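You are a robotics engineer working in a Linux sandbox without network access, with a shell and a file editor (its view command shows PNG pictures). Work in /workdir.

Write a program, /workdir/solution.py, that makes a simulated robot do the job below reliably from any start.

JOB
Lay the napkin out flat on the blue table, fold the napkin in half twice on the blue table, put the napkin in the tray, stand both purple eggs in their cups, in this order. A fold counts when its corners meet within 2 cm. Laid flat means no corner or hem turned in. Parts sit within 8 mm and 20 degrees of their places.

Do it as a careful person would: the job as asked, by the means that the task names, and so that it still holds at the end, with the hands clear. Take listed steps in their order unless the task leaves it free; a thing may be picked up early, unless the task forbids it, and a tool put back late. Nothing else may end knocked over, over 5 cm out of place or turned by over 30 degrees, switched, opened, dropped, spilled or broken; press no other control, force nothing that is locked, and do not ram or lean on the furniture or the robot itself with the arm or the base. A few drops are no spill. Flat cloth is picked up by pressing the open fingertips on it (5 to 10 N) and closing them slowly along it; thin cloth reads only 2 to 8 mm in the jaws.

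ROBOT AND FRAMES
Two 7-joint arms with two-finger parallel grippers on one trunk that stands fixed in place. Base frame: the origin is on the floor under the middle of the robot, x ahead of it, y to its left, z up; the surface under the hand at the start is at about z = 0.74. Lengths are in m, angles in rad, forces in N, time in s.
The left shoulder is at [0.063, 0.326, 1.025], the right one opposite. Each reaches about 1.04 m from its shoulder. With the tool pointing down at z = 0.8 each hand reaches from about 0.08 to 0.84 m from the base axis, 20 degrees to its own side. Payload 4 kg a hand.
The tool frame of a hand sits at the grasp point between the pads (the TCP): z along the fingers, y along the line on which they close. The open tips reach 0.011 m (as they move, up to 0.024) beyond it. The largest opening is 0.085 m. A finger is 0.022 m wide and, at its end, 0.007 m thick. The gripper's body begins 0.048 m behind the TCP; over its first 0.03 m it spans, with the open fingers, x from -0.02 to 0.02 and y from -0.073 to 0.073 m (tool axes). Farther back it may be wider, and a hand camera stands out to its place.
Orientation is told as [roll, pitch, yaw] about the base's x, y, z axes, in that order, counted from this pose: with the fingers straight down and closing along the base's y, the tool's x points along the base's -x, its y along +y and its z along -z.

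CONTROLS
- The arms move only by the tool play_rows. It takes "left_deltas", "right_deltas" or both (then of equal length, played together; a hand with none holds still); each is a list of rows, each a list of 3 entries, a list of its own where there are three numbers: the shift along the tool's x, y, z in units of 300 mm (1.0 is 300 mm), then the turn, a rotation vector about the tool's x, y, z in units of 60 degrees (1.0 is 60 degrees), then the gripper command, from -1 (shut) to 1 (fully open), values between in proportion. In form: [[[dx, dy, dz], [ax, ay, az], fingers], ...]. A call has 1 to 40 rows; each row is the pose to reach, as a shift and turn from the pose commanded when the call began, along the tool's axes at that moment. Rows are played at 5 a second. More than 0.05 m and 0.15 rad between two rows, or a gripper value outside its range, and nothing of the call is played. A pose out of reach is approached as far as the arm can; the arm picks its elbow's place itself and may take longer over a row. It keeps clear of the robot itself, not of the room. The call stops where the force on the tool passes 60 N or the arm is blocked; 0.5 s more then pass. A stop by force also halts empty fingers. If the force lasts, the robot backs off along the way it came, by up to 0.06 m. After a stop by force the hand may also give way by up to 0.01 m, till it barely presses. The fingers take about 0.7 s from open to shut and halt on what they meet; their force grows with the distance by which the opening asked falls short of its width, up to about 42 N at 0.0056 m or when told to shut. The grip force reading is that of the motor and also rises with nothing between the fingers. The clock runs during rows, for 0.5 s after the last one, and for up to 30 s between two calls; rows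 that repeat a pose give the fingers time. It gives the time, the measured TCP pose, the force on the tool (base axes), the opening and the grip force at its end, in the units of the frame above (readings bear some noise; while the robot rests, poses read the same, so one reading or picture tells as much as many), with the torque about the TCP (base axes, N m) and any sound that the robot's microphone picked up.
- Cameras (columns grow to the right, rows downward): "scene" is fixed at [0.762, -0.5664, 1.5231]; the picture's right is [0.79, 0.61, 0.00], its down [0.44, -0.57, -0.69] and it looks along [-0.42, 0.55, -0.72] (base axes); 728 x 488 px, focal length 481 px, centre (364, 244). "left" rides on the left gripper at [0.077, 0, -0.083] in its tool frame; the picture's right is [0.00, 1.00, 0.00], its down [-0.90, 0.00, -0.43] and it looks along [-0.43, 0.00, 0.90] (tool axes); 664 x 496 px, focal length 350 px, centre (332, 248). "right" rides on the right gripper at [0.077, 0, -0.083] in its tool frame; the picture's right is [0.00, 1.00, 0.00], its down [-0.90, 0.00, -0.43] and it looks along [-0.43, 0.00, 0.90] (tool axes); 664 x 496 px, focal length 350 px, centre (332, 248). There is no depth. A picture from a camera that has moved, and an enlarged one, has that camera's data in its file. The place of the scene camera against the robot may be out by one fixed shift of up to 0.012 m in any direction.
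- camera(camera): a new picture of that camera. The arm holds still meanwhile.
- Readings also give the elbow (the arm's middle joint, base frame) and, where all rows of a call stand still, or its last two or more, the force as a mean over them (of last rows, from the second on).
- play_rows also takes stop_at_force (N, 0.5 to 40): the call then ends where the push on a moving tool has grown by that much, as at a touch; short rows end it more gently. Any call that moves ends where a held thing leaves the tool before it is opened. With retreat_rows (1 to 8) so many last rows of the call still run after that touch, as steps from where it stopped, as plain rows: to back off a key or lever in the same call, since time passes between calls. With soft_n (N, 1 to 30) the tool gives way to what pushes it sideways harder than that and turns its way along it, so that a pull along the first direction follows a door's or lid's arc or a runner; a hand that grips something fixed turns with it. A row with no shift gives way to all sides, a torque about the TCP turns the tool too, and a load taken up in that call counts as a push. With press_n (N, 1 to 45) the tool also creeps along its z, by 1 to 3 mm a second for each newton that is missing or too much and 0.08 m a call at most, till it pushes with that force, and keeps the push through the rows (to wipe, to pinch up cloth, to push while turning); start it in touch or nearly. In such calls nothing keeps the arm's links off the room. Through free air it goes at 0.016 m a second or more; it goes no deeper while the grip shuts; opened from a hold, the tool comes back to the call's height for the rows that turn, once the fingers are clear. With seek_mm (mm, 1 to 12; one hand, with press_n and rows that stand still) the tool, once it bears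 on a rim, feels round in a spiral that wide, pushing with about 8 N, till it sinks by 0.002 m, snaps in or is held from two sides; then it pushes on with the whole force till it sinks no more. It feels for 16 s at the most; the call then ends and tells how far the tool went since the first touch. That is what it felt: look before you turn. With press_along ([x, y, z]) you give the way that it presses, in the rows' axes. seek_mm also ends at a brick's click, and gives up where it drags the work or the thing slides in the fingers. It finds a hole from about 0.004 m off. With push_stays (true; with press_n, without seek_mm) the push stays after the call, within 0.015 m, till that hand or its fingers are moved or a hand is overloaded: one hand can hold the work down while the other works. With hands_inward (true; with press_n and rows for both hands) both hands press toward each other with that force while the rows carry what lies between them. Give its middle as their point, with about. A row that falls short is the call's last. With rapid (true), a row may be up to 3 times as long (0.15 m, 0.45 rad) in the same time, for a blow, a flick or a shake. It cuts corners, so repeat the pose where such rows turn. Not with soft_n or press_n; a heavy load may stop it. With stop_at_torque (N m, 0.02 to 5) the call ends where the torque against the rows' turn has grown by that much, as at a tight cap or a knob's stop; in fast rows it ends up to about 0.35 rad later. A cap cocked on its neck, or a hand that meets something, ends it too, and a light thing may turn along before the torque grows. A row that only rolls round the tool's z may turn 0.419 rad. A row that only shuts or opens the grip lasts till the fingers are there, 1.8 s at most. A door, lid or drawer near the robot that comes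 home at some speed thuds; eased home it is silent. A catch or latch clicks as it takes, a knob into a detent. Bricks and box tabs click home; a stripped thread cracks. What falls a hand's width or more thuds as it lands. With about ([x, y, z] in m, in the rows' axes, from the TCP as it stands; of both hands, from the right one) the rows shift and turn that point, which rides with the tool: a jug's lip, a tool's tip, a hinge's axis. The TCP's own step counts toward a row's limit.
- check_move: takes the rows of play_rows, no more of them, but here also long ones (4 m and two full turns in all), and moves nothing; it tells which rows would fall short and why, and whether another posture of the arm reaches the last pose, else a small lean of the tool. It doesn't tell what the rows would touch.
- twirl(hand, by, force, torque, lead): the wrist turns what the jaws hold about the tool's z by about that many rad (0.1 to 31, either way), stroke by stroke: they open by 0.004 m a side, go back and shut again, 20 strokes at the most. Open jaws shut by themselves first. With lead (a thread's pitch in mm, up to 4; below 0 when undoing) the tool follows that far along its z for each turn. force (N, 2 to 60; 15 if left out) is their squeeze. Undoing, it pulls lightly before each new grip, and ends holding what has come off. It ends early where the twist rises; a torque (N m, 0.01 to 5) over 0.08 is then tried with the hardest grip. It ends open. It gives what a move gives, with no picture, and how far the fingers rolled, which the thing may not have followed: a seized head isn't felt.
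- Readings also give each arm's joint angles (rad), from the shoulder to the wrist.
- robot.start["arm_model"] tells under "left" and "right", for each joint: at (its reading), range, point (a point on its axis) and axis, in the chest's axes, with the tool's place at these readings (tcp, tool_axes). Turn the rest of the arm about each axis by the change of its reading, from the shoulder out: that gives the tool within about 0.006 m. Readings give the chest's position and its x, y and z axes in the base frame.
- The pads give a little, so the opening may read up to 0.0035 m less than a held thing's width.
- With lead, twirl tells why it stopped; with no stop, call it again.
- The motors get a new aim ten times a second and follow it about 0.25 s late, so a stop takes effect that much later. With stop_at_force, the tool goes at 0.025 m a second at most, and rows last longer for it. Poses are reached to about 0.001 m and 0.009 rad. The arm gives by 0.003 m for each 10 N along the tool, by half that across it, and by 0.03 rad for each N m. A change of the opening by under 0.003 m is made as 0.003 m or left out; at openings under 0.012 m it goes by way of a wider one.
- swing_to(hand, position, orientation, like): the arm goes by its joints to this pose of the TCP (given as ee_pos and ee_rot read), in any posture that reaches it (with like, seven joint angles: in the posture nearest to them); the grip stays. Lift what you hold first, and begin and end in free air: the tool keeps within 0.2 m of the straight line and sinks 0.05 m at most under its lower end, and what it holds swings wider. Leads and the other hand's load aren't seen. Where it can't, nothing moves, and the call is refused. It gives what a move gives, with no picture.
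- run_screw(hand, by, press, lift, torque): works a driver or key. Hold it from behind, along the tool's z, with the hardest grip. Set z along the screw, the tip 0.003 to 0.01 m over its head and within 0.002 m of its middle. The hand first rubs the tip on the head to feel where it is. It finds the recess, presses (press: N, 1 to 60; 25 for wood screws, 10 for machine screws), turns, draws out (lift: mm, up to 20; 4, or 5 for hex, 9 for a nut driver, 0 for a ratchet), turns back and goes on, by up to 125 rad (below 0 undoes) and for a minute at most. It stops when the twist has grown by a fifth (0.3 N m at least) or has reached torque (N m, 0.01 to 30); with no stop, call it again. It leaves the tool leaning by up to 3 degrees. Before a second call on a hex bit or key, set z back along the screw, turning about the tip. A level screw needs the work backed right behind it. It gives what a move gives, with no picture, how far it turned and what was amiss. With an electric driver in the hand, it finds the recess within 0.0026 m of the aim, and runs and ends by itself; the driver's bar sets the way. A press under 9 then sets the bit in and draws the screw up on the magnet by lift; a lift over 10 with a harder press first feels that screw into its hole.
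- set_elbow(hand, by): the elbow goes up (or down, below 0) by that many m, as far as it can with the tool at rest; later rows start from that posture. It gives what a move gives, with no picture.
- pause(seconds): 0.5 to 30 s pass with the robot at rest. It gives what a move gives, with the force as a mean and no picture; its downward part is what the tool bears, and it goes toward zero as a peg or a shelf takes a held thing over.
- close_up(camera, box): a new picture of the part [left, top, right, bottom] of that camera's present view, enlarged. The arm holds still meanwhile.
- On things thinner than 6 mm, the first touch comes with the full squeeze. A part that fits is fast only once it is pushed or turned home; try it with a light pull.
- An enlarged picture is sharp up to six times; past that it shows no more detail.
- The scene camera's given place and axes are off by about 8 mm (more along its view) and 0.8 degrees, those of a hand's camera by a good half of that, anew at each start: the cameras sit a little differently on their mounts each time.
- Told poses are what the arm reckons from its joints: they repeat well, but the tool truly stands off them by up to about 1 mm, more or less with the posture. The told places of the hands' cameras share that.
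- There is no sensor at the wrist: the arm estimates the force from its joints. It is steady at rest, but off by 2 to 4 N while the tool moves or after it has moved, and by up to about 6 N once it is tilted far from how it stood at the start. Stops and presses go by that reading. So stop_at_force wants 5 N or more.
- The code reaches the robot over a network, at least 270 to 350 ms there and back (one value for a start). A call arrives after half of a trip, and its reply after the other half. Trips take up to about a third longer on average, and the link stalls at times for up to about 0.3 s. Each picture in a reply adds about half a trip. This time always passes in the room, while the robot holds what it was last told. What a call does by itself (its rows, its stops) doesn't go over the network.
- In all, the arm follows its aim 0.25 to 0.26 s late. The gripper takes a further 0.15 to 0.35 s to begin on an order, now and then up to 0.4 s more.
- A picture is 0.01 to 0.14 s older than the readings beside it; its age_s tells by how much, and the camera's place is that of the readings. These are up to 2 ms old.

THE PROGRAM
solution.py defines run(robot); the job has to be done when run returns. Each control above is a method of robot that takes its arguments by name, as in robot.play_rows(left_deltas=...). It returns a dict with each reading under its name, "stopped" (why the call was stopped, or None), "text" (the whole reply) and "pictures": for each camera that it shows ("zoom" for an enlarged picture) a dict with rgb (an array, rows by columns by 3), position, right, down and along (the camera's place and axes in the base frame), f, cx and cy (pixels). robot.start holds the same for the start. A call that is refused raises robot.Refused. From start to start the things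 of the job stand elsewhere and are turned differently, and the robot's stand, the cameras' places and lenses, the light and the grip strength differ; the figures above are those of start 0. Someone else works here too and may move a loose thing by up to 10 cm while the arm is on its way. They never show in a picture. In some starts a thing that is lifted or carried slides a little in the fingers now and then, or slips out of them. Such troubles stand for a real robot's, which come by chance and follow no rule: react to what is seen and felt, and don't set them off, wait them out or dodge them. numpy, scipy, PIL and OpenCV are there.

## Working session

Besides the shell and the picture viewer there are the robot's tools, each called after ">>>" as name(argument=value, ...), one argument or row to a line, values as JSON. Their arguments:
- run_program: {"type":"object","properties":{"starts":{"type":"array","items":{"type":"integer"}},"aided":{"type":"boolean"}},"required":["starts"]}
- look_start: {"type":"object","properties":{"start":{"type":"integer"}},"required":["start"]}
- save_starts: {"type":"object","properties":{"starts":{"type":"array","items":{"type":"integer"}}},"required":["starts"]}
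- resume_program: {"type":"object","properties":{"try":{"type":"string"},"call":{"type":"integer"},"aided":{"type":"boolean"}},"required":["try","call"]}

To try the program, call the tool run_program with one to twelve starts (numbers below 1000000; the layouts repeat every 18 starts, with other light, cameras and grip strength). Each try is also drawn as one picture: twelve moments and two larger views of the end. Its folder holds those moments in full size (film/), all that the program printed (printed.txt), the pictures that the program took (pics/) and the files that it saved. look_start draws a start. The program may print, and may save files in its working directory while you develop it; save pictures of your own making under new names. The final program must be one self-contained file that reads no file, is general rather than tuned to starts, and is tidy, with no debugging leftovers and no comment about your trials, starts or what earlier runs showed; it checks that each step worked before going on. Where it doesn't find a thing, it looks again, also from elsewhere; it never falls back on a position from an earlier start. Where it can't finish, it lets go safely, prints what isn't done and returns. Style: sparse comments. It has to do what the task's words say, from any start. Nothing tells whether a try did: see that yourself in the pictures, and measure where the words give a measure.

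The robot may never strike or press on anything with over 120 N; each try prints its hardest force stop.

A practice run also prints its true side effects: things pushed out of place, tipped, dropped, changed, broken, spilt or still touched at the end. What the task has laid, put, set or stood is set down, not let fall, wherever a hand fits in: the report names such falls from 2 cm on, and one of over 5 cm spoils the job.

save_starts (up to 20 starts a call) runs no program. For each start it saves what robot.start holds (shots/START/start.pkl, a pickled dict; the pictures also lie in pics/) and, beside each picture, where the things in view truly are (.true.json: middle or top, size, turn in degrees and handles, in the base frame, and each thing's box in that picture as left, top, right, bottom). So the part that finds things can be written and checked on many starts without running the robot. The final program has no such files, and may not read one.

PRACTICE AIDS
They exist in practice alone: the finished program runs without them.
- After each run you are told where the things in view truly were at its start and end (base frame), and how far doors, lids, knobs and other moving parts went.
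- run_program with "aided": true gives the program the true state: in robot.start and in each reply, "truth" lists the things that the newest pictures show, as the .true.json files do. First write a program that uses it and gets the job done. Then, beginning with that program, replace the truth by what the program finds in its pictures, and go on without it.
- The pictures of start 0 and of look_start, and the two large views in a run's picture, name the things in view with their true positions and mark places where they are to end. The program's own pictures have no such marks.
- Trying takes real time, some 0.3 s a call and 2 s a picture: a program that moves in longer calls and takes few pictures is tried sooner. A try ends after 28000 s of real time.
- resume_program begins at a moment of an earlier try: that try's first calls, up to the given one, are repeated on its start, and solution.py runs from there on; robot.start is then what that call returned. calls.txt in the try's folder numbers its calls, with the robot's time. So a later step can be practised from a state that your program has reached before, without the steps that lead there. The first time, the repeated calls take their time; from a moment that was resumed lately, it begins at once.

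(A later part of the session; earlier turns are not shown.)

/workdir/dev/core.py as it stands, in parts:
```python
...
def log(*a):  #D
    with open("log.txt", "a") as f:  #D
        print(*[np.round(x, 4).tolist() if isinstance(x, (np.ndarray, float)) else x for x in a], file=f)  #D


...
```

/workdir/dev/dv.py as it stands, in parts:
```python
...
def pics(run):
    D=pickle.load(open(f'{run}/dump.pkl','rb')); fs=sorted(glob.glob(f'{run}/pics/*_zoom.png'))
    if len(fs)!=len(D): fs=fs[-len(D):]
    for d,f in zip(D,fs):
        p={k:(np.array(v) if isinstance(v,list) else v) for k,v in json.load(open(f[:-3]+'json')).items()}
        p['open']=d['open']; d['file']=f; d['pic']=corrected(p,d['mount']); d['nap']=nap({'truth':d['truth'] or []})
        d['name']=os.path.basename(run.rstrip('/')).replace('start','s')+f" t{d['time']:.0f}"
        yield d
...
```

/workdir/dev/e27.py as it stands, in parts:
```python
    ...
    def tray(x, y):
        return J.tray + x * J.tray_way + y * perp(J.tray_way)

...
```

```bash
cd /workdir/dev; cat vis.py; cat egg.py
```

```text
def project(pic, pts):
    d = np.asarray(pts, float) - pic["position"]
    w = np.maximum(d @ pic["along"], 1e-6)
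    return np.stack([d @ pic["right"] / w * pic["f"] + pic["cx"] - 0.5,
                     d @ pic["down"] / w * pic["f"] + pic["cy"] - 0.5], -1)


def onto(pic, uv, z):
    u, v = (np.asarray(uv, float) + 0.5 - [pic["cx"], pic["cy"]]).T / pic["f"]
    ray = np.multiply.outer(u, pic["right"]) + np.multiply.outer(v, pic["down"]) + pic["along"]
    return pic["position"][:2] + ray[..., :2] * (z - pic["position"][2]) / ray[..., 2:]


def corrected(pic, mount):
    told = np.stack([pic["right"], pic["down"], pic["along"]], 1)
    right, down, along = (told @ Rot.from_rotvec(mount[:3]).as_matrix()).T
    return dict(pic, position=pic["position"] + told @ mount[3:], right=right, down=down, along=along)


class Plan:
    """A hand camera's picture laid onto a level plane; rows run along x, columns along y."""

    def __init__(self, pic, lo, hi, z, res=0.001):
        self.lo, self.res = np.array(lo, float), res
        self.grid = np.stack(np.meshgrid(np.arange(lo[0], hi[0], res), np.arange(lo[1], hi[1], res), indexing="ij"), -1)
        u, v = project(pic, np.insert(self.grid, 2, z, -1)).astype(np.float32).transpose(2, 0, 1)
        self.rgb = cv2.remap(pic["rgb"], u, v, cv2.INTER_LINEAR).astype(np.float32)
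        rows, cols = pic["rgb"].shape[:2]
        fingers = np.interp(abs(u - pic["cx"]) / pic["f"], *FINGERS) if pic.get("open", True) else 0.05
        self.seen = (u > 0) & (v > 0) & (u < cols - 1) & (v < rows - 1) & ((v - pic["cy"]) / pic["f"] < fingers)
        r, _, b = cv2.GaussianBlur(self.rgb, (0, 0), 0.7).transpose(2, 0, 1)
        self.warm = (r - b) / (r + b + 8)

    def xy(self, rc):
        return self.lo + np.asarray(rc, float) * self.res

    def at(self, img, xy):
        rc = ((np.asarray(xy) - self.lo) / self.res).astype(np.float32).reshape(1, -1, 2)
        return cv2.remap(img.astype(np.float32), rc[..., 1], rc[..., 0], cv2.INTER_LINEAR).reshape(np.shape(xy)[:-1])

    def disc(self, across):
        n = int(across / self.res) | 1
        return cv2.getStructuringElement(cv2.MORPH_ELLIPSE, (n, n))

    def opened(self, mask, across):
        return cv2.morphologyEx(mask.astype(np.uint8), cv2.MORPH_OPEN, self.disc(across)) > 0

    def blobs(self, mask, least):
        n, labels, stats, _ = cv2.connectedComponentsWithStats(mask.astype(np.uint8))
        return [labels == i for i in sorted(range(1, n), key=lambda i: -stats[i, 4]) if stats[i, 4] * self.res ** 2 > least]


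def find_tray(pic):
    """Middle of the tray and the direction of its long side."""
    plan = Plan(pic, (0.1, -0.6), (0.9, 0.3), RIM, 0.002)
    wood = plan.seen & (plan.warm > 0.15) & (plan.rgb[..., 0] > 0.95 * plan.rgb[..., 1])
    pieces = plan.blobs(plan.opened(wood, 0.03), 0.001)
    for n in range(1, len(pieces) + 1):
        box = cv2.boxPoints(cv2.minAreaRect(plan.grid[np.any(pieces[:n], 0)].astype(np.float32))).astype(float)
        short, long = sorted((box[1] - box[0], box[2] - box[1]), key=np.linalg.norm)
        if dist([np.linalg.norm(long), np.linalg.norm(short)], TRAY) < 0.02:
            return box.mean(0), unit(long) * np.sign(long[0])
    return None


def find_rims(pic, near, within):
    """Middles of what look like cups' rims, the plainest first."""
    plan = Plan(pic, near - within - 0.07, near + within + 0.07, CUP_TOP)
    blue = np.log(cv2.GaussianBlur(plan.rgb[..., 2], (0, 0), 0.8) + 10)

    def ring(way, r):
        return np.roll(blue, tuple(np.rint(-way * r / plan.res).astype(int)), (0, 1))

    def exact(middle):
        radii = CUP_R + np.arange(-0.003, 0.003, 0.0001)
        ridge = sum(w * plan.at(blue, middle + WAYS[:, None] * (radii + d)[:, None]) for w, d in ((2, 0), (-1, 0.003), (-1, -0.003)))
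        rim = middle + WAYS * radii[ridge.argmax(1), None]
        return optimize.least_squares(lambda c: np.linalg.norm(rim - c[:2], axis=1) - c[2], [*middle, CUP_R],
                                      loss="soft_l1", f_scale=0.0003).x[:2]

    score = sum(np.clip(ring(w, CUP_R) - np.maximum(ring(w, CUP_R - 0.004), ring(w, CUP_R + 0.004)), -0.05, 0.1) for w in WAYS) / 32
    score[cv2.erode(plan.seen.astype(np.uint8), plan.disc(0.056), borderValue=0) == 0] = 0
    peaks = np.argwhere((score == ndimage.maximum_filter(score, 15)) & (score > 0.015))
    return [exact(plan.xy(p)) for p in sorted(peaks, key=lambda p: -score[tuple(p)])[:6]]


def find_cups(pic, near, within, eggs=()):
    """Middles of the two cups, the left one first; a cup may be hidden under one of the eggs."""
    places = find_rims(pic, near, within) + [egg[:2] for egg in eggs]
    pairs = (np.array([p, q]) for i, p in enumerate(places) for q in places[:i] if abs(dist(p, q) - CUP_GAP) < 0.006)
    return next((pair[np.argsort(-pair[:, 1])] for pair in pairs), None)


def calibrate(views):
    """Mount errors of the hand cameras from views (hand, picture, the cups in it); also the cups and the misfit."""
    pixels = [project(pic, np.insert(cups, 2, CUP_TOP, 1)) for _, pic, cups in views]

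    def misfit(x):
        mount, cups = dict(zip(HANDS, x[:12].reshape(2, 6))), x[12:].reshape(2, 2)
        off = [onto(corrected(pic, mount[h]), uv, CUP_TOP) - cups for (h, pic, _), uv in zip(views, pixels)]
        return np.concatenate([np.ravel([(d.mean(0) / 0.001, (d[0] - d[1]) / 0.0004) for d in off]),
                               x[:12] / np.tile([0.015] * 3 + [0.008] * 3, 2)])

    fit = optimize.least_squares(misfit, np.r_[np.zeros(12), views[-1][2].ravel()], loss="soft_l1", x_scale=0.01)
    return dict(zip(HANDS, fit.x[:12].reshape(2, 6))), fit.x[12:].reshape(2, 2), abs(fit.fun[:-12]).max()


def fit_line(pts):
    middle = pts.mean(0)
    _, s, axes = np.linalg.svd(pts - middle, full_matrices=False)
    return middle, axes[0], s[1] / math.sqrt(len(pts))


KINDS = ((0, 0), (0, 1), (1, 0), (1, 1))
Corner = namedtuple("Corner", "p a b kind match")


class Cloth:
    """The napkin's outline in a plan, anticlockwise, a point to the millimetre."""

    def __init__(self, plan, mask, known):
        self.plan, self.mask = plan, mask
        self.area = mask.sum() * plan.res ** 2
        self.middle = plan.grid[mask].mean(0)
        line = max(cv2.findContours(mask.astype(np.uint8), cv2.RETR_EXTERNAL, cv2.CHAIN_APPROX_NONE)[0], key=len)
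        line = ndimage.gaussian_filter1d(plan.xy(line[:, 0, ::-1]), 1.0, axis=0, mode="wrap")
        line = np.vstack([line, line[:1]])
        run = np.r_[0, np.cumsum(np.linalg.norm(np.diff(line, axis=0), axis=1))]
        line = np.stack([np.interp(np.arange(0, run[-1], 0.001), run, k) for k in line.T], -1)
        self.line = line if cross(line, np.roll(line, -1, 0)).sum() > 0 else line[::-1]
        self.true = plan.at(cv2.erode(known.astype(np.uint8), plan.disc(0.008), borderValue=0), self.line) > 0.99
        self.whole = self.true.mean() > 0.995

    def index(self, p):
        return int(np.linalg.norm(self.line - p, axis=1).argmin())

    def gap(self, p):
        return dist(self.line[self.index(p)], p)

    def edge(self, p):
        """The place on the outline nearest to p, and the way inward from it."""
        part = self.line.take(self.index(p) + np.arange(-13, 14), axis=0, mode="wrap")
        return part.mean(0), perp(unit(part[-8:].mean(0) - part[:8].mean(0)))

    def weave(self, places, a, b, n, kinds=KINDS):
        """Where among the places n by n checks start best: how well, there, and which of the first two stripes are yellow."""
        g = (np.arange(3 * n) + 0.5) / 3
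        v = self.plan.at(self.plan.warm, places[:, None, None] + CHECK * (g[:, None, None] * a + g[:, None] * b)).reshape(len(places), -1)
        v -= v.mean(1, keepdims=True)
        models = [np.array([0, 0.33, 1])[((g.astype(int) + i) % 2)[:, None] + (g.astype(int) + j) % 2].ravel() for i, j in kinds]
        match = v @ np.array([unit(m - m.mean()) for m in models]).T / (np.linalg.norm(v, axis=1, keepdims=True) + 1e-9)
        i, k = np.unravel_index(match.argmax(), match.shape)
        return float(match[i, k]), places[i], kinds[k]

    def top_corner(self, centre, a, b):
        """Follows the top layer's checks from the napkin's centre out to its corner; None if they break off."""
        def near(mm):
            return np.mgrid[-mm:mm + 1, -mm:mm + 1].reshape(2, -1).T @ np.array([a, b]) / 1000

        worst, p, (i, j) = self.weave(centre + (3 * CHECK - 0.002) * (a + b) + near(7), a, b, 2)
        self.chain = [worst]  #D
        for _ in range(7):
            match, p, (i, j) = self.weave(p + CHECK * (a + b) + near(3), a, b, 2, [(1 - i, 1 - j)])
            self.chain.append(match)  #D
            worst = min(worst, match)
        self.last = p + 2 * CHECK * (a + b)  #D
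        return p + 2 * CHECK * (a + b) if worst > 0.6 else None

    def points(self):
        """The outline's pointed places, the likeliest true corners first."""
        c, n = self.line, len(self.line)
        a, b = np.roll(c, -14, 0) - c, np.roll(c, 14, 0) - c
        turn = np.arctan2(cross(a, b), (a * b).sum(1)) % (2 * PI)
        found = []
        for i in np.flatnonzero((turn == ndimage.minimum_filter1d(turn, 21, mode="wrap")) & (turn < 2.3)):
            sides = [(i + s * np.arange(3, 26)) % n for s in (1, -1)]
            (m, a, bend_a), (k, b, bend_b) = (fit_line(c[s]) for s in sides)
            a, b = a * np.sign(a @ (m - c[i])), b * np.sign(b @ (k - c[i]))
            if cross(a, b) > 0.5 and self.true[sides].all():
                p = m + a * cross(k - m, b) / cross(a, b)
                (small, _, kind), (large, _, same) = (max((self.weave(p[None], a * s, b * s, k) for s in (0.92, 1, 1.1)), key=lambda w: w[0]) for k in (2, 3))
                kind, same = sum(kind), sum(same)
                faults = 0.6 * max(abs(a @ b) - 0.2, 0) + 200 * max(bend_a, bend_b, 0.0006) - 0.12 + 60 * max(dist(p, c[i]) - 0.003, 0)
                found.append(Corner(p, a, b, kind, 0.7 * small + 0.3 * large * (kind == same) - faults))
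        return sorted(found, key=lambda k: -k.match)

    def frame(self):
        """The four corners of the outline's straight sides, anticlockwise."""
        box = cv2.boxPoints(cv2.minAreaRect(self.line.astype(np.float32))).astype(float)
        box = box if cross(box[1] - box[0], box[2] - box[1]) > 0 else box[::-1]
        sides = []
        for p, q in zip(box, np.roll(box, -1, 0)):
            along, depth = (self.line - p) @ unit(q - p), (self.line - p) @ perp(unit(q - p))
            part = self.line[(along > 0.03) & (along < dist(p, q) - 0.03) & (depth < 0.05)]
            for _ in range(3):
                middle, way, _ = fit_line(part)
                part = part[(part - middle) @ perp(way) * np.sign(way @ (q - p)) < 0.005]
            sides.append((middle, way))
        return np.array([m + a * cross(k - m, b) / cross(a, b) for (m, a), (k, b) in zip(sides, sides[-1:] + sides)])

    def flat(self, share, side, blunt, dent):
        """Whether it shows that share of a square, with no shorter side, no blunter corner and no deeper dent."""
        if self.area < share * SIDE ** 2:
            return False
        frame = self.frame()
        sides = np.roll(frame, -1, 0) - frame
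        within = np.min([(self.line - p) @ perp(unit(s)) for p, s in zip(frame, sides)], 0)
        log("  square", float(self.area / SIDE ** 2), float(np.linalg.norm(sides, axis=1).min()), [round(1000 * self.gap(p)) for p in frame], float(within.max()))  #D
        return np.linalg.norm(sides, axis=1).min() > side and max(map(self.gap, frame)) < blunt and within.max() < dent

    def facing(self, way):
        """The frame, beginning at the side that faces that way."""
        frame = self.frame()
        return np.roll(frame, -min(range(4), key=lambda i: perp(unit(frame[i - 3] - frame[i])) @ way), 0)

    def folds(self, crease):
        """How often it is folded in half with the corners meeting, the first crease facing that way; None if not so."""
        if not 0.2 < self.area / SIDE ** 2 < 0.56:
            return None
        f = self.facing(crease)
        sides, middle = np.linalg.norm(np.roll(f, -1, 0) - f, axis=1), (f[0] + f[1]) / 2
        if sides[0] > 0.26:
            count, sizes, quarters = 1, sides / (2, 1, 2, 1), [(middle, f[0], f[3]), (middle, f[1], f[2])]
        else:
            count, sizes, quarters = 2, sides, [(f[1], f[0], f[3])]
        across = unit(f[2] + f[3] - 2 * middle)
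        tops = [(self.top_corner(centre, unit(end - centre), across), corner) for centre, end, corner in quarters]
        log("  folds", count, np.rint(sizes * 1000), [top is not None and round(1000 * dist(top, corner)) for top, corner in tops])  #D
        neat = 0.163 < sizes.min() and sizes.max() < 0.196 and all(top is not None and dist(top, corner) < 0.018 for top, corner in tops)
        return count if neat else None


def find_cloth(plan, known, near=None):
    """The checked cloth among the warm-coloured patches of the known part of the plan."""
    known = known & plan.seen
    if known.mean() < 0.1:
        return None
    table = np.percentile(plan.warm[known], 10)
    checks = abs(plan.warm - cv2.blur(plan.warm, plan.disc(0.03).shape)) > 0.08
    yellow = (plan.rgb[..., 1] > 1.4 * plan.rgb[..., 2]) & (plan.rgb[..., 0] > plan.rgb[..., 1])
    blobs = plan.blobs(plan.opened(known & (plan.warm > table + 0.17), 0.003), 0.001)
    blobs = [b for b in blobs if checks[b].mean() > 0.2 and yellow[b].mean() > 0.08]
    if near is not None:
        blobs.sort(key=lambda b: np.linalg.norm(plan.grid[b] - near, axis=1).min())
    return Cloth(plan, ndimage.binary_fill_holes(blobs[0]), known) if blobs else None


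def find_cloth_in_tray(pic, tray, way):
    """The napkin on the tray's floor, where its white and yellow checks differ from the wood."""
    plan = Plan(pic, tray - 0.22, tray + 0.22, TRAY_FLOOR + 0.005)
    u, v = (plan.grid - tray) @ way, (plan.grid - tray) @ perp(way)
    floor = plan.seen & (abs(u) < TRAY[0] / 2 - 0.012) & (abs(v) < TRAY[1] / 2 - 0.012)
    yellow = plan.opened(floor & (plan.warm > np.median(plan.warm[floor]) + 0.15), 0.005)
    white = plan.opened(floor & (plan.warm < np.median(plan.warm[floor]) - 0.12), 0.005)
    white &= (u < 0.095) | (abs(v) > 0.07)
    blobs = plan.blobs(cv2.morphologyEx((yellow | white).astype(np.uint8), cv2.MORPH_CLOSE, np.ones((31, 31))), 0.01)
    return Cloth(plan, ndimage.binary_fill_holes(blobs[0]), floor) if blobs else None


Egg = namedtuple("Egg", "middle axis")


def find_eggs(pic, z=CUP_TOP):
    """For each egg its rough middle, taken to be that high, and its outline as the normals of planes that touch it."""
    r, g, b = cv2.GaussianBlur(pic["rgb"].astype(np.float32), (0, 0), 1.0).transpose(2, 0, 1)
    purple = cv2.morphologyEx((np.minimum(r, b) > 1.1 * g + 2).astype(np.uint8), cv2.MORPH_OPEN, np.ones((5, 5)))
    for line in cv2.findContours(purple, cv2.RETR_EXTERNAL, cv2.CHAIN_APPROX_NONE)[0]:
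        extent = ((line[:, 0] + 0.5 - [pic["cx"], pic["cy"]]) @ WAYS.T).max(0) + 0.3
        normals = np.c_[WAYS, -extent / pic["f"]] @ np.array([pic["right"], pic["down"], pic["along"]])
        normals /= np.linalg.norm(normals, axis=1, keepdims=True)
        ray = np.linalg.lstsq(normals, np.full(len(WAYS), -0.023), rcond=None)[0]
        scale = (z - pic["position"][2]) / ray[2]
        if 0.7 < scale < 1.35:
            yield pic["position"] + ray * scale, normals[normals[:, 2] > -0.25]


def fit_egg(views, near):
    """The egg, its axis toward the pointed end, that fits the views (camera's place, outline); None if none does."""
    if len(views) < 2:
        return None
    normals, offsets = np.vstack([n for _, n in views]), np.concatenate([n @ (eye - near) for eye, n in views])

    def misfit(x):
        u = normals @ unit(x[3:])
        bulge = np.sqrt(EGG_R ** 2 * (1 - u * u) + (EGG_L * u) ** 2) - EGG_POINT * u * (1 - u * u)
        return np.r_[normals @ x[:3] + 1000 * (bulge - offsets), np.linalg.norm(x[3:]) - 1]

    fits = [optimize.least_squares(misfit, [0, 0, 0, *axis], loss="soft_l1", f_scale=0.3)
            for axis in (UP, *map(v3, WAYS[::8]), *(unit(v3(way, 1)) for way in WAYS[4::8]))]
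    best = min(fits, key=lambda fit: (fit.x[5] < -0.4, fit.cost))
    axis = unit(best.x[3:])
    log("  fit", len(views), near + best.x[:3] / 1000, axis, float(np.median(abs(best.fun))))  #D
    return Egg(near + best.x[:3] / 1000, axis) if np.median(abs(best.fun)) < 1 else None


EGG_OPEN, EGG_SHUT = 0.062, 0.038
# The hand as boxes: spans along the tool's x and y, and back from the fingertips.
HAND_BOXES = (((-0.011, 0.011), (0.031, 0.039), (0.003, 0.04)), ((-0.014, 0.014), (0.031, 0.06), (0.04, 0.07)),
              ((-0.02, 0.02), (0.0, 0.07), (0.072, 0.11)), ((-0.054, 0.1), (0.0, 0.02), (0.1, 0.14)),
              ((-0.046, 0.1), (0.0, 0.046), (0.14, 0.18)), ((-0.046, 0.046), (0.0, 0.046), (0.18, 0.38)))
HAND_POINTS = np.array([(x, s * y, -z) for box in HAND_BOXES for s in (1, -1)
                        for x, y, z in itertools.product(*(np.linspace(a, b, 2 + int((b - a) / 0.014)) for a, b in box))])


class Relief:
    """The heights of what stands on the table, from points on its tops, with sloping flanks for a margin."""

    def __init__(self, tops, res=0.002):
        self.res, self.lo, self.size = res, tops.min(0)[:2] - 0.03, ((np.ptp(tops, axis=0)[:2] + 0.06) / res).astype(int)
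        heights = np.full(self.size, TABLE)
        np.maximum.at(heights, self.cells(tops), tops[:, 2])
        self.heights = ndimage.grey_dilation(heights, structure=-5 * res * np.maximum(np.hypot(*np.mgrid[-8:9, -8:9]) - 1.5, 0))

    def cells(self, points):
        return tuple(np.clip(np.rint((points[:, :2] - self.lo) / self.res).astype(int), 0, self.size - 1).T)

    def gap(self, points):
        return (points[:, 2] - self.heights[self.cells(points)]).min()


def ease(p, relief):
    """How well the right hand can take this pose, by its reach, its wrist's bend and twist and its room; below zero it cannot."""
    arm, rot = p.wrist - SHOULDER["right"], p.rot
    reach = np.linalg.norm(arm)
    if not 0.29 < reach < REACH:
        return -9
    dip = math.acos((reach ** 2 + FOREARM ** 2 - UPPER_ARM ** 2) / (2 * reach * FOREARM))
    x, y, z = Rot.from_rotvec(dip * v3(perp(unit(arm[:2])))).apply(arm / reach) @ rot
    bend, twist, gap = math.acos(z), math.atan2(y, x), relief.gap(p.tip + HAND_POINTS @ rot.T)
    if not (0.45 < bend < 1.9 and abs(twist) < 2.45 and gap > 0.001):
        return -9
    return (3 + 50 * min(gap, 0.012) - 2 * abs(reach - 0.55) - 0.5 * (bend - 1.25) ** 2 - 0.1 * twist ** 2
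            - 0.6 * p.lean @ p.lean - abs(rot[2, 1]))


def egg_grips(egg, pitch, width, level=0.25):
    """Poses that close across the egg's axis, with the fingers at that angle to it."""
    side = unit(np.cross(UP, egg.axis) + (0, 1e-6, 0))
    frame = np.stack([np.cross(side, egg.axis), side, egg.axis], 1)
    for rot in frame @ Rot.from_euler("ZY", [(angle(w), pitch) for w in WAYS]).as_matrix() @ FLIP:
        if rot[2, 2] < -0.66 and abs(rot[2, 1]) < level:
            p = pose_of(egg.middle + 0.008 * rot[:, 2], rot, width)
            yield p.but(yaw=fit_yaw("right", p.tip, p.yaw, 0, 2 * PI))


def ways_to_cup(egg, cup, relief):
    """Pairs of a grip and a pose at the cup, each with its worth; a lying egg may be left aslant there, to be taken anew."""
    goals = [(0, Egg(v3(cup, SEAT), UP))]
    if egg.axis[2] < 0.5:
        goals += [(2 * tilt, Egg(v3(cup + 0.003 * way, SEAT - 0.001), v3(way * math.sin(tilt), math.cos(tilt))))
                  for tilt in (0.8, 1.05) for way in WAYS[::2]]
    for pitch in np.arange(-7, 8) * PI / 12:
        grips = [(ease(p, relief), p) for p in egg_grips(egg, pitch, EGG_OPEN)]
        ends = [(ease(p, relief) - cost, p) for cost, goal in goals for p in egg_grips(goal, pitch, EGG_SHUT, 0.01)] if grips else []
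        for (a, grip), (b, end) in itertools.product(grips, ends):
            if min(a, b) > -5:
                yield a + b - 0.1 * abs(end.yaw - grip.yaw), grip, end
```

```bash
cd /workdir/dev; cat dbg.py ids.py build.sh sm.sh last.sh mkres.py; cat e29.py; cat t15.py t16.py
```

```text
VAR, SID = {}, [0]
RES = "0"


def report(tag, A, cloth, k=None):
    T = nap(A.seen)
    c = np.array(T["own_corners"]) if T else np.zeros((4, 3))
    out = []
    for q in (cloth.points() if cloth else []):
        j = int(np.argmin(np.linalg.norm(c[:, :2] - q.p, axis=1)))
        if (q.match > 0.55 or dist(c[j, :2], q.p) < 0.008) and (k is None or dist(k.p, q.p) < 0.03):
            d = np.round((q.p - c[j, :2]) * 1000).astype(int)
            out.append(f"c{j}k{q.kind}:{q.match:.2f}({d[0]},{d[1]})")
    if tag == "close":
        return log("  close", *out)
    log(tag, A.reply["time"], T and T["lies_open"], "top", T and T["top_z"], [round(dist(c[i], c[i - 1]) * 1000) for i in range(4)], "z", np.round((c[:, 2] - TABLE) * 1000).astype(int),
        cloth and f"area {cloth.area / SIDE ** 2:.3f} {'' if cloth.whole else 'CUT'}", *out)


def run(robot):
    import traceback, pickle
    try:
        main(robot)
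    except Exception:
        log("CRASH", traceback.format_exc())
    pickle.dump(DUMP, open("dump.pkl", "wb"))


def gaps(tag, A):
    T = nap(A.seen)
    if T:
        c = np.array(T["own_corners"])
        d = sorted(round(dist(p, q) * 1000) for p, q in itertools.combinations(c, 2))
        log(tag, A.reply["time"], "open", T["lies_open"], "gap", d[:2] if T["lies_open"] > 0.38 else d[-1])


REF = []


def corners(tag, A, shoot=False, cam="left"):
    if shoot:
        TAG[0] = tag
        A.shot(cam)
    T = nap(A.seen)
    if T:
        c = np.array(T["own_corners"])
        q = np.stack([(c[:, :2] - REF[0]) @ REF[1], (c[:, :2] - REF[0]) @ REF[2], c[:, 2] - TABLE], 1)
        log("  @" + tag, str(np.round(q * 1000).astype(int).tolist()).replace(" ", ""), round(1000 * max(dist(p, q) for p in c for q in c)),
            round(1000 * max(dist(p[:2], q[:2]) for p in c for q in c)), [A.width(h) for h in HANDS if A.width(h) < 0.02])


def egg_truth(A):
    return [(t["centre"], t["yaw"], t["tilt"]) for t in A.seen.get("truth", []) if t["name"] == "purple egg"]


def hung(tag, A, along, origin=None, cam="left"):
    TAG[0] = tag
    A.shot(cam)
    T = nap(A.seen)
    if T:
        c = np.array(T["own_corners"])
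        o = np.mean([A.at[h].tip[:2] for h in HANDS], 0) if origin is None else origin
        q = np.stack([(c[:, :2] - o) @ along, (c[:, :2] - o) @ perp(along), c[:, 2] - TABLE], 1)
        log("  @" + tag, str(np.round(q * 1000).astype(int).tolist()).replace(" ", ""), [A.width(h) for h in HANDS if A.width(h) < 0.02])


def placed(A, cloth, tray):
    T, tr = nap(A.seen), next((t for t in A.seen.get("truth", []) if "tray" in t["name"]), None)
    if cloth and T and tr:
        c = np.array((tr.get("centre") or tr.get("top") or tr["top_centre"])[:2])
        C = np.array(T["own_corners"])
        log("TRAY", A.reply["time"], "gap", round(1000 * max(dist(p, q) for p in C for q in C)), "open", T["lies_open"], "true off", np.rint((np.array(T["centre"][:2]) - c) * 1000), "seen", np.rint((cloth.middle - tray) * 1000))


def resumed(robot):
    J = Job(robot); A = J.arms
    t = min(CAL, key=lambda t: abs(t - robot.start["time"]))
    log("resumed", robot.start["time"], t)
    l, r, J.cups, J.tray, J.tray_way = map(np.array, CAL[t])
    A.mount, J.edge = {"left": l, "right": r}, J.tray[0] - 0.195
    J.site = np.array([max(J.edge + 0.04, 0.31) + SIDE / 2, J.tray[1] + 0.38])
    return J, A


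def stag(tag, A, inward, cam="right"):
    """corners relative to the lowest-index bottom layer, in layer order by the first look"""
    TAG[0] = tag
    A.shot(cam)
    T = nap(A.seen)
    if T:
        c = np.array(T["own_corners"])
        o = c[np.argmin(c[:, 2])] if not VAR.get("o") else c[VAR["o"][0]]
        VAR.setdefault("o", [int(np.argmin(c[:, 2]))])
        q = np.stack([(c - o)[:, :2] @ inward, (c - o)[:, :2] @ perp(inward), c[:, 2] - o[2]], 1)
        log("  @" + tag, str(np.round(q * 1000).astype(int).tolist()).replace(" ", ""), round(1000 * max(dist(p, q) for p in c for q in c)), [A.width(h) for h in HANDS if A.width(h) < 0.02])


IDS = {0.4801: 0, 0.4424: 1, 0.5073: 2, 0.5342: 3, 0.4969: 4, 0.4972: 5, 0.4214: 6, 0.4389: 7, 0.5307: 8, 0.4503: 9, 0.4653: 10, 0.4111: 11, 0.504: 12, 0.476: 13, 0.4333: 14, 0.5033: 15, 0.448: 16, 0.5254: 17}
MOUNTS = {16: [[-0.0023, 0.0028, -0.0056, 0.0017, -0.0, 0.0003], [-0.0009, 0.0122, -0.0006, -0.0002, -0.0009, -0.004], [0.5248, -0.2465], [0.5248, -0.3147]], 9: [[-0.0007, 0.003, 0.0081, -0.0008, 0.0048, -0.004], [-0.0009, -0.0013, -0.0076, -0.0028, -0.0, -0.0014], [0.5249, -0.0452], [0.5249, -0.1135]], 0: [[0.0038, -0.0003, 0.0028, -0.0017, 0.0019, 0.0004], [-0.0003, 0.0029, -0.009, -0.0004, 0.0037, 0.0078], [0.5746, -0.1451], [0.5746, -0.2134]], 11: [[0.0016, -0.0036, -0.0002, 0.0047, -0.0037, -0.0013], [0.0038, -0.0001, 0.0028, 0.0041, 0.0007, -0.0036], [0.6248, -0.1462], [0.6249, -0.2147]], 13: [[-0.0058, 0.0041, -0.002, -0.0035, -0.0001, -0.0001], [0.0032, -0.0016, -0.0061, -0.0014, 0.0003, -0.0072], [0.6252, -0.1462], [0.6252, -0.2146]], 15: [[0.0022, -0.0004, -0.0047, -0.0009, 0.0003, -0.0035], [-0.0161, -0.0005, -0.0023, -0.0023, 0.0041, -0.0075], [0.6749, -0.0458], [0.675, -0.1142]], 2: [[0.0054, 0.0027, -0.002, -0.0006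, 0.0026, 0.0038], [0.0011, -0.0021, -0.0001, -0.0007, -0.0031, -0.0034], [0.5265, -0.1956], [0.5265, -0.2641]], 4: [[0.0025, 0.0023, 0.0035, 0.003, -0.0002, 0.0001], [0.0072, -0.0058, 0.0028, 0.0019, 0.0027, 0.0034], [0.6245, -0.1962], [0.6245, -0.2644]], 8: [[0.0035, -0.003, -0.0046, 0.0045, -0.0009, -0.0011], [0.0023, 0.0078, 0.0024, -0.0026, -0.0023, -0.0036], [0.6254, -0.2445], [0.6254, -0.3127]], 1: [[-0.0026, -0.0017, 0.0079, -0.0088, -0.0014, 0.0078], [-0.005, 0.005, 0.0052, 0.0026, 0.0044, -0.0078], [0.5751, -0.1964], [0.5752, -0.2647]], 10: [[0.0078, 0.0029, 0.0004, -0.0006, -0.0044, -0.002], [0.0047, 0.0024, 0.0152, 0.0025, 0.0012, 0.0071], [0.5254, -0.0954], [0.5254, -0.1637]], 3: [[-0.0014, 0.0004, 0.0118, 0.0018, -0.0024, 0.0007], [0.0005, -0.0048, -0.0104, -0.0029, 0.0043, -0.003], [0.6751, -0.0965], [0.6752, -0.1649]], 5: [[-0.0027, -0.0028, -0.0056, 0.0023, 0.0015, -0.0047], [0.0053, 0.0048, 0.0077, 0.0027, -0.0003, 0.0049], [0.5747, -0.0963], [0.5748, -0.1648]], 6: [[0.0047, 0.0007, -0.0006, -0.0018, 0.0006, 0.0137], [-0.0032, -0.0061, 0.0031, 0.0039, 0.0062, 0.0111], [0.6252, -0.1948], [0.6252, -0.2632]], 7: [[-0.0015, -0.0011, -0.0036, -0.0008, -0.0009, -0.0026], [-0.0035, -0.0002, 0.0087, -0.0002, 0.0028, 0.0051], [0.625, -0.1962], [0.625, -0.2645]]}
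TRAYS = [(.452,-.18),(.452,-.23),(.402,-.23),(.552,-.13),(.502,-.23),(.452,-.13),(.502,-.23),(.502,-.23),(.502,-.28),(.402,-.08),(.402,-.13),(.502,-.18),(.402,-.18),(.502,-.18),(.402,-.23),(.552,-.08),(.402,-.28),(.552,-.23)]


def quick(J, sid, swing=True):
    A = J.arms
    if sid not in MOUNTS:
        return J.survey()
    m = MOUNTS[sid]
    A.mount, J.cups = {"left": np.array(m[0]), "right": np.array(m[1])}, np.array(m[2:])
    J.tray, J.tray_way, J.edge = np.array(TRAYS[sid]), np.array([1.0, 0]), TRAYS[sid][0] - 0.195
    J.site = np.array([max(J.edge + 0.04, 0.31) + SIDE / 2, J.tray[1] + 0.38])
    if swing:
        A.swing("right", pose([0.45, -0.28, 1.02], PI, OPEN))
        A.swing("left", pose([0.45, 0.26, 1.02], PI, OPEN))
#!/bin/bash
cd /workdir/dev; cat core.py vis.py egg.py job.py job2.py ids.py times.py dbg.py $1 > ../solution.py; python -m pyflakes ../solution.py 2>/dev/null; python -c "import ast;ast.parse(open('../solution.py').read())"
#!/bin/bash
# one-line story of each run
for r in "$@"; do echo "== $(basename $r) $(grep -E "^(CYCLE|FOLD|REDO|TRAY|DONE|  folds|  lost|.*GiveUp:|.*Error)" $r/log.txt | sed -E 's/^CYCLE (\S+).*/\1/; s/^FOLD ([0-9]+)\S* open (\S+) gap /| F@\1 \2 /; s/^  folds /v/; s/^TRAY ([0-9]+)\S* /| TRAY@\1 /; s/\.0\b//g; s/, /,/g; s/ +/ /g; s/true off/t/; s/open //; s/^REDO.*/| REDO/' | tr '\n' ' ')"; done
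#!/bin/bash
cd /workdir; date +%T; for r in $(ls -d runs/* | tail -${1:-1}); do grep -E "@|TRAY|FOLD|folds|pinch |CRASH|Error|!" $r/log.txt | sed -E 's/ \[\]//; s/\],\[/ /g; s/\[\[//; s/\]\]/ ;/; s/\[-?[0-9.]+, -?[0-9.]+\], [0-9.]+, (0\.[0-9]+\))/\1/g' | cut -c1-130; done
"""writes times.py: calibrations of resumable runs, by the robot times of their calls"""
import sys,re,json,glob
out={}
for r in sys.argv[1:]:
    L=open(r+'/log.txt').read()
    m=re.search(r'^calib \S+ (\[.*?\]) (\[.*?\]) (\[\[.*\]\])',L,re.M); t=re.search(r'^tray (\[.*?\]) (\[.*?\])',L,re.M)
    cal=[json.loads(x) for x in m.groups()+t.groups()]
    calls=[l.split() for l in open(r+'/calls.txt') if l[0].isdigit()]
    pts=[]
    for f in re.findall(r'^FOLD (\S+) open (\S+) gap (.*)|^overview (\S+) (0\.9[7-9]|1\.0)',L,re.M):
        T=float(f[0] or f[3]); c=next(c for c in calls if abs(float(c[1])-T)<0.06)
        out[float(c[1])]=cal; pts.append(f"{c[0]}@{T:.0f}:{f[1] or 'flat'}")
    print(r.split('/')[-1],*pts)
open('/workdir/dev/times.py','w').write('CAL = '+repr(out)+'\n')


def main(robot):
    J, A = resumed(robot)
    VAR.update(film=1, span=0.025, press=10, step=0.003)
    aim = np.array(J.site)
    J.fold_once(J.cloth_in(A.shot("left"), aim - 0.35, aim + 0.35).frame())
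    hung("free", A, heading(SLANT))
    J.folded()
import sys; sys.path.insert(0,'/workdir/dev')
from dv import *
T=[]
for r in sys.argv[2:]:
    n=0
    for d in pics(r):
        if d['tag'] in sys.argv[1].split(','):
            if d['tag']=='tray':
                if not d['nap'] or n>0 or d['nap']['centre'][1]>0: continue
                n+=1; T.append(tile(d,0.26,260))
            else:
                im=cv2.resize(rgb(d)['rgb'],(347,260),interpolation=cv2.INTER_AREA)[:,43:303].copy(); cv2.putText(im,d['name']+d['tag'],(2,11),0,0.4,(255,255,255),1); T.append(im)
sheet(T,len(sys.argv[1].split(',')))
import sys; sys.path.insert(0,'/workdir/dev')
from dv import *
T=[]
for r in sys.argv[3:]:
    for d in pics(r):
        if d['tag'] in sys.argv[2].split(',') and d['pic']['position'][2]<1.2:
            im=cv2.resize(rgb(d)['rgb'],(300,224),interpolation=cv2.INTER_AREA).copy(); cv2.putText(im,d['name']+d['tag']+d['hand'][0],(2,11),0,0.4,(255,255,255),1); T.append(im)
sheet(T,int(sys.argv[1]))
```

```bash
cd /workdir; for r in runs/05[0-9]_* runs/06*_*; do [ -f $r/log.txt ] && grep -E "^FOLD|^  folds" $r/log.txt | tr '\n' ' ' | sed -E 's/FOLD/\nFOLD/g; s/\.0\b//g; s/open //g; s/, /,/g' | sed "s|^FOLD|$(basename $r)|" ; done | grep folds | cut -c1-110
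```

```text
053_start1 157.1 0.51 gap [5,8]   folds 1 [177,179,182,174] [2,5] 
053_start1 197.8 0.27 gap 19   folds 2 [178,180,183,186] [9] 
053_start11 185.6 0.51 gap [7,7]   folds 1 [177,181,180,177] [3,7] 
053_start11 225.5 0.27 gap 19   folds 2 [183,180,179,189] [5] 
053_start13 340.9 0.51 gap [19,52]   folds 1 [174,175,190,186] [False,18] 
053_start15 404.4 0.51 gap [11,11]   folds 1 [178,180,183,178] [2,8] 
053_start15 445.3 0.25 gap 53   folds 2 [164,175,170,193] [False] 
053_start16 290.4 0.51 gap [1,10]   folds 1 [178,180,181,179] [3,4] 
053_start16 330.8 0.26 gap 110   folds 2 [178,185,184,182] [False] 
053_start2 171.8 0.51 gap [5,5]   folds 1 [177,180,182,181] [3,5] 
053_start2 213.4 0.27 gap 20   folds 2 [182,182,183,179] [9] 
053_start3 143.4 0.51 gap [4,5]   folds 1 [177,180,179,176] [1,4] 
053_start3 171.7 0.49 gap [3,15]   folds 1 [170,180,176,178] [0,False] 
053_start3 548.2 0.37 gap 320   folds 2 [211,337,133,315] [False] 
053_start4 267.5 0.52 gap [5,7]   folds 1 [178,180,181,178] [1,3] 
053_start4 308.1 0.27 gap 18   folds 2 [180,180,185,193] [5] 
053_start5 134.5 0.5 gap [7,7]   folds 1 [174,178,180,180] [3,7] 
053_start5 173.8 0.26 gap 25   folds 2 [183,180,177,179] [7] 
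053_start6 175.9 0.51 gap [4,4]   folds 1 [179,180,182,179] [1,5] 
053_start6 217.9 0.27 gap 30   folds 2 [178,180,177,194] [26] 
053_start6 598.9 0.51 gap [26,49]   folds 1 [173,189,192,176] [22,False] 
053_start8 171.7 0.51 gap [8,11]   folds 1 [177,179,181,176] [1,7] 
053_start8 213.9 0.27 gap 14   folds 2 [180,181,186,184] [7] 
053_start9 385.4 0.5 gap [5,11]   folds 1 [173,178,182,175] [10,8] 
053_start9 434.8 0.28 gap 32   folds 2 [184,179,201,181] [29] 
055_start8 199.6 0.3 gap 100   folds 2 [198,172,213,224] [False] 
056_start8 204.7 0.26 gap 17   folds 2 [180,181,183,186] [5] 
057_start18 188.9 0.51 gap [5,6]   folds 1 [174,179,182,177] [2,7] 
057_start18 230.6 0.27 gap 12   folds 2 [179,181,182,187] [8] 
057_start18 265.7 0.27 gap 14   folds 2 [180,179,185,187] [12] 
057_start19 361.9 0.48 gap [7,35]   folds 1 [178,160,175,182] [3,False] 
057_start19 584.1 0.5 gap [7,19]   folds 1 [175,175,182,176] [4,False] 
057_start20 192.3 0.51 gap [6,6]   folds 1 [179,180,180,175] [2,6] 
057_start20 234.6 0.27 gap 10   folds 2 [177,180,181,186] [7] 
057_start21 220.8 0.51 gap [3,6]   folds 1 [177,179,181,179] [2,5] 
057_start21 249.7 0.5 gap [2,15]   folds 1 [169,181,181,180] [2,False] 
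057_start22 227.5 0.51 gap [5,7]   folds 1 [180,180,179,179] [3,2] 
057_start22 270.9 0.27 gap 17   folds 2 [181,181,178,182] [7] 
057_start22 296.6 0.27 gap 16   folds 2 [180,181,178,182] [7] 
057_start22 325.3 0.26 gap 16   folds 2 [182,180,181,181] [8] 
057_start22 355.8 0.27 gap 18   folds 2 [180,180,183,180] [12] 
057_start23 170.5 0.47 gap [42,259]   folds 1 [159,241,118,325] [False,False] 
057_start23 611.8 0.51 gap [3,14]   folds 1 [177,180,181,178] [6,4] 
057_start23 655.3 0.26 gap 14   folds 2 [179,183,180,186] [17] 
057_start24 439.2 0.52 gap [22,34]   folds 1 [176,186,190,175] [19,False] 
057_start24 684.5 0.52 gap [19,36]   folds 1 [176,179,186,183] [False,14] 
057_start25 196.4 0.51 gap [2,5]   folds 1 [178,179,178,174] [3,3] 
057_start25 240.2 0.26 gap 13   folds 2 [181,182,176,180] [4] 
057_start25 281.6 0.26 gap 14   folds 2 [178,180,175,184] [7] 
057_start26 220.9 0.48 gap [39,264]   folds 1 [162,268,118,371] [False,False] 
057_start26 540.9 0.5 gap [15,15]   folds 1 [170,179,183,180] [17,14] 
057_start26 568.9 0.48 gap [16,19]   folds 1 [160,177,178,180] [False,False] 
057_start27 201.1 0.51 gap [4,7]   folds 1 [178,180,180,178] [1,4] 
057_start27 244.4 0.27 gap 9   folds 2 [182,181,180,181] [9] 
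057_start28 194.8 0.51 gap [5,7]   folds 1 [179,180,180,178] [0,3] 
057_start28 235.4 0.27 gap 15   folds 2 [182,180,182,185] [9] 
057_start28 267.5 0.27 gap 16   folds 2 [181,179,184,186] [13] 
057_start29 226.7 0.51 gap [6,15]   folds 1 [178,180,180,179] [1,4] 
057_start29 268.6 0.27 gap 13   folds 2 [180,181,181,179] [9] 
057_start29 302.2 0.27 gap 15   folds 2 [178,178,185,180] [13] 
057_start29 331.2 0.27 gap 16   folds 2 [175,179,187,180] [False] 
057_start29 654.2 0.49 gap [9,18]   folds 1 [171,170,184,180] [7,15] 
057_start29 682.1 0.48 gap [9,16]   folds 1 [166,169,180,181] [7,12] 
057_start29 734.7 0.26 gap 14   folds 2 [178,179,183,179] [6] 
063_start24 442.6 0.51 gap [6,12]   folds 1 [177,180,181,178] [4,2] 
064_start24 456.1 0.5 gap [5,7]   folds 1 [175,174,181,178] [5,2] 
```

```bash
cd /workdir; for r in runs/053_* runs/057_*; do [ -f $r/log.txt ] && awk -v n=$(basename $r) '/^tray/{t=$2 $3} /^  folds 1/{f=1;next} /^  pinch/{if(f)print n,t,$0} /^  widths|^FOLD|^CYCLE|^REDO/{f=0}' $r/log.txt; done | sed -E "s/np.float64//g; s/'//g; s/, /,/g" | cut -c1-150
```

```text
053_start1    pinch 165.9 [(left,[0.08,0.04],4.16,0.004),(right,[-0.16,-0.33],4.15,0.0048)]
053_start11    pinch 193.9 [(left,[0.08,0.04],4.15,0.0041),(right,[-0.16,-0.32],4.14,0.0017)]
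053_start15    pinch 413.5 [(left,[-0.02,0.05],4.16,0.0048),(right,[-0.15,-0.34],4.16,0.0032)]
053_start16    pinch 299.1 [(left,[0.08,0.05],4.14,0.004),(right,[-0.16,-0.33],4.15,0.0033)]
053_start2    pinch 180.8 [(left,[0.08,0.05],4.13,0.0032),(right,[-0.17,-0.33],4.13,0.0027)]
053_start3    pinch 152.5 [(left,[-0.01,0.06],4.15,0.0021),(right,[-0.16,-0.33],4.15,0.0028)]
053_start3    pinch 161.9 [(left,[-0.0,0.06],4.15,0.0021)]
053_start4    pinch 276.0 [(left,[0.07,0.04],4.14,0.0047),(right,[-0.16,-0.33],4.13,0.0052)]
053_start5    pinch 143.6 [(left,[0.09,0.04],4.15,0.0047),(right,[-0.15,-0.33],4.14,0.0047)]
053_start6    pinch 185.2 [(left,[0.06,0.06],4.14,0.0071),(right,[-0.15,-0.33],4.14,0.0032)]
053_start8    pinch 181.1 [(left,[0.04,0.06],4.15,0.0067),(right,[-0.16,-0.33],4.15,0.004)]
053_start9    pinch 394.3 [(left,[0.08,0.05],4.17,0.002),(right,[-0.15,-0.34],4.16,0.0032)]
053_start9    pinch 403.4 [(left,[0.08,0.05],4.17,0.0069)]
057_start18 [0.452,-0.18]   pinch 197.6 [(left,[0.12,0.11],4.15,0.0072),(right,[-0.15,-0.33],4.15,0.004)]
057_start20 [0.402,-0.229]   pinch 201.6 [(left,[0.13,0.12],4.15,0.0036),(right,[-0.15,-0.33],4.15,0.005)]
057_start21 [0.552,-0.131]   pinch 229.7 [(left,[0.04,0.13],4.14,0.0015),(right,[-0.16,-0.33],4.15,0.0028)]
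057_start21 [0.552,-0.131]   pinch 238.7 [(left,[0.03,0.13],4.13,0.002)]
057_start22 [0.501,-0.23]   pinch 237.1 [(left,[0.13,0.1],4.13,0.0045),(right,[-0.15,-0.33],4.14,0.0045)]
057_start23 [0.45,-0.131]   pinch 620.8 [(left,[0.13,0.11],4.15,0.0023),(right,[-0.16,-0.33],4.15,0.0057)]
057_start25 [0.502,-0.231]   pinch 206.1 [(left,[0.12,0.12],4.21,0.0036),(right,[-0.13,-0.34],4.21,0.0032)]
057_start26 [0.501,-0.28]   pinch 549.5 [(left,[0.07,0.14],4.17,0.0021),(right,[-0.15,-0.34],4.17,0.0027)]
057_start26 [0.501,-0.28]   pinch 558.3 [(left,[0.06,0.14],4.16,0.0021)]
057_start27 [0.401,-0.08]   pinch 210.2 [(left,[0.13,0.11],4.14,0.0056),(right,[-0.15,-0.33],4.14,0.0033)]
057_start28 [0.404,-0.129]   pinch 202.9 [(left,[0.12,0.11],4.15,0.0065),(right,[-0.15,-0.34],4.15,0.0053)]
057_start29 [0.502,-0.181]   pinch 235.6 [(left,[0.13,0.11],4.13,0.0038),(right,[-0.16,-0.33],4.14,0.0046)]
057_start29 [0.502,-0.181]   pinch 662.6 [(left,[0.13,0.11],4.11,0.0021),(right,[-0.16,-0.33],4.12,0.0046)]
057_start29 [0.502,-0.181]   pinch 671.7 [(left,[0.12,0.1],4.11,0.0018)]
057_start29 [0.502,-0.181]   pinch 691.0 [(left,[0.13,0.11],4.09,0.0021),(right,[-0.18,-0.32],4.09,0.0056)]
057_start29 [0.502,-0.181]   pinch 700.4 [(left,[0.13,0.11],4.09,0.0024)]
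```

```bash
cd /workdir; cat dev/dv.py | head -60; cat mk.py | head -70; cat > dev/t17.py <<'E'
import sys,re,json; sys.path.insert(0,'/workdir/dev')
from dv import *
for r in sys.argv[1:]:
    L=open(r+'/log.txt').read(); tray=np.array(json.loads(re.search(r'^tray (\[.*?\])',L,re.M).group(1)))
    for d in pics(r):
        if d['tag']=='folded' and d['nap'] and 0.49<d['nap']['lies_open']<0.53:
            c=np.array(d['nap']['own_corners'])[:,:2]; a=c[c[:,0].argmin()]; b=c[c[:,0].argmax()]
            u=(a-b)/np.linalg.norm(a-b); ac=np.array([u[1],-u[0]])
            p=b-0.058*ac+0.0165*u
            print(r[-11:],tray.round(2),'f0-edge',round((a-0.178*ac)[0]-tray[0]+0.195,3),'reach',round(np.linalg.norm(p-(0.06,0.33)),3),'f3',(a-tray).round(3)); break
E
python dev/t17.py runs/057_* runs/053_start3 runs/053_start15
```

```text
import pickle, json, glob, os, sys
from PIL import Image
_d=os.path.dirname(os.path.abspath(__file__))
exec(open(_d+'/core.py').read()); exec(open(_d+'/vis.py').read())
def pics(run):
    D=pickle.load(open(f'{run}/dump.pkl','rb')); fs=sorted(glob.glob(f'{run}/pics/*_zoom.png'))
    if len(fs)!=len(D): fs=fs[-len(D):]
    for d,f in zip(D,fs):
        p={k:(np.array(v) if isinstance(v,list) else v) for k,v in json.load(open(f[:-3]+'json')).items()}
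        p['open']=d['open']; d['file']=f; d['pic']=corrected(p,d['mount']); d['nap']=nap({'truth':d['truth'] or []})
        d['name']=os.path.basename(run.rstrip('/')).replace('start','s')+f" t{d['time']:.0f}"
        yield d
def rgb(d):
    d['pic']['rgb']=np.array(Image.open(d['file']).convert('RGB')); return d['pic']
def tile(d,span,px,centre=None,marks=True):
    pic=rgb(d); T=d['nap']
    c=np.array(centre if centre is not None else T['centre'][:2] if T else onto(pic,[332,248],TABLE))
    pl=Plan(pic,c-span/2,c+span/2+span/px,0.741,span/px); im=np.ascontiguousarray(pl.rgb[:px,:px][::-1,::-1].clip(0,255).astype('u1'))
    if T and marks:
        for j,q in enumerate(T['own_corners']):
            rc=(np.array(q[:2])-pl.lo)/pl.res; P=(int(px-1-rc[1]),int(px-1-rc[0]))
            cv2.circle(im,P,2,(255,0,0),-1); cv2.putText(im,f"{j}",(P[0]+3,P[1]),0,0.4,(255,0,0),1)
    cv2.putText(im,d['name']+(f" {T['lies_open']}" if T else '')+' '+d['tag'],(2,11),0,0.4,(255,255,255),1)
    return im
def sheet(tiles,cols,out='/workdir/w/m.png'):
    tiles=list(tiles)
    while len(tiles)%cols: tiles.append(tiles[0]*0)
    Image.fromarray(np.vstack([np.hstack(tiles[i:i+cols]) for i in range(0,len(tiles),cols)])).save(out)
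def high(d): return d['pic']['position'][2]>1.2 and d['time']>73
if __name__=='__main__':
    cols,span,px=int(sys.argv[1]),float(sys.argv[2]),int(sys.argv[3]); cond=sys.argv[4]
    sheet([tile(d,span,px) for r in sys.argv[5:] for d in pics(r) if eval(cond,globals(),dict(d=d,t=d['time'],tag=d['tag']))][:60],cols)
057_start18 [ 0.45 -0.18] f0-edge 0.056 reach 0.642 f3 [-0.042  0.539]
057_start19 [ 0.45 -0.23] f0-edge 0.04 reach 0.656 f3 [-0.052  0.519]
057_start20 [ 0.4  -0.23] f0-edge 0.104 reach 0.652 f3 [0.004 0.534]
057_start21 [ 0.55 -0.13] f0-edge 0.041 reach 0.709 f3 [-0.057  0.539]
057_start22 [ 0.5  -0.23] f0-edge 0.04 reach 0.685 f3 [-0.059  0.541]
057_start23 [ 0.45 -0.13] f0-edge 0.057 reach 0.624 f3 [-0.044  0.535]
057_start24 [ 0.5  -0.23] f0-edge 0.021 reach 0.69 f3 [-0.078  0.534]
057_start25 [ 0.5  -0.23] f0-edge 0.034 reach 0.684 f3 [-0.074  0.524]
057_start26 [ 0.5  -0.28] f0-edge 0.032 reach 0.711 f3 [-0.067  0.526]
057_start27 [ 0.4  -0.08] f0-edge 0.109 reach 0.615 f3 [0.009 0.531]
057_start28 [ 0.4  -0.13] f0-edge 0.104 reach 0.625 f3 [0.002 0.532]
057_start29 [ 0.5  -0.18] f0-edge 0.039 reach 0.672 f3 [-0.057  0.542]cat: mk.py: No such file or directory
Traceback (most recent call last):
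  File "/workdir/dev/t17.py", line 4, in <module>
    L=open(r+'/log.txt').read(); tray=np.array(json.loads(re.search(r'^tray (\[.*?\])',L,re.M).group(1)))
                                                          ^^^^^^^^^^^^^^^^^^^^^^^^^^^^^^^^^^^^^^^^^^
AttributeError: 'NoneType' object has no attribute 'group'
```

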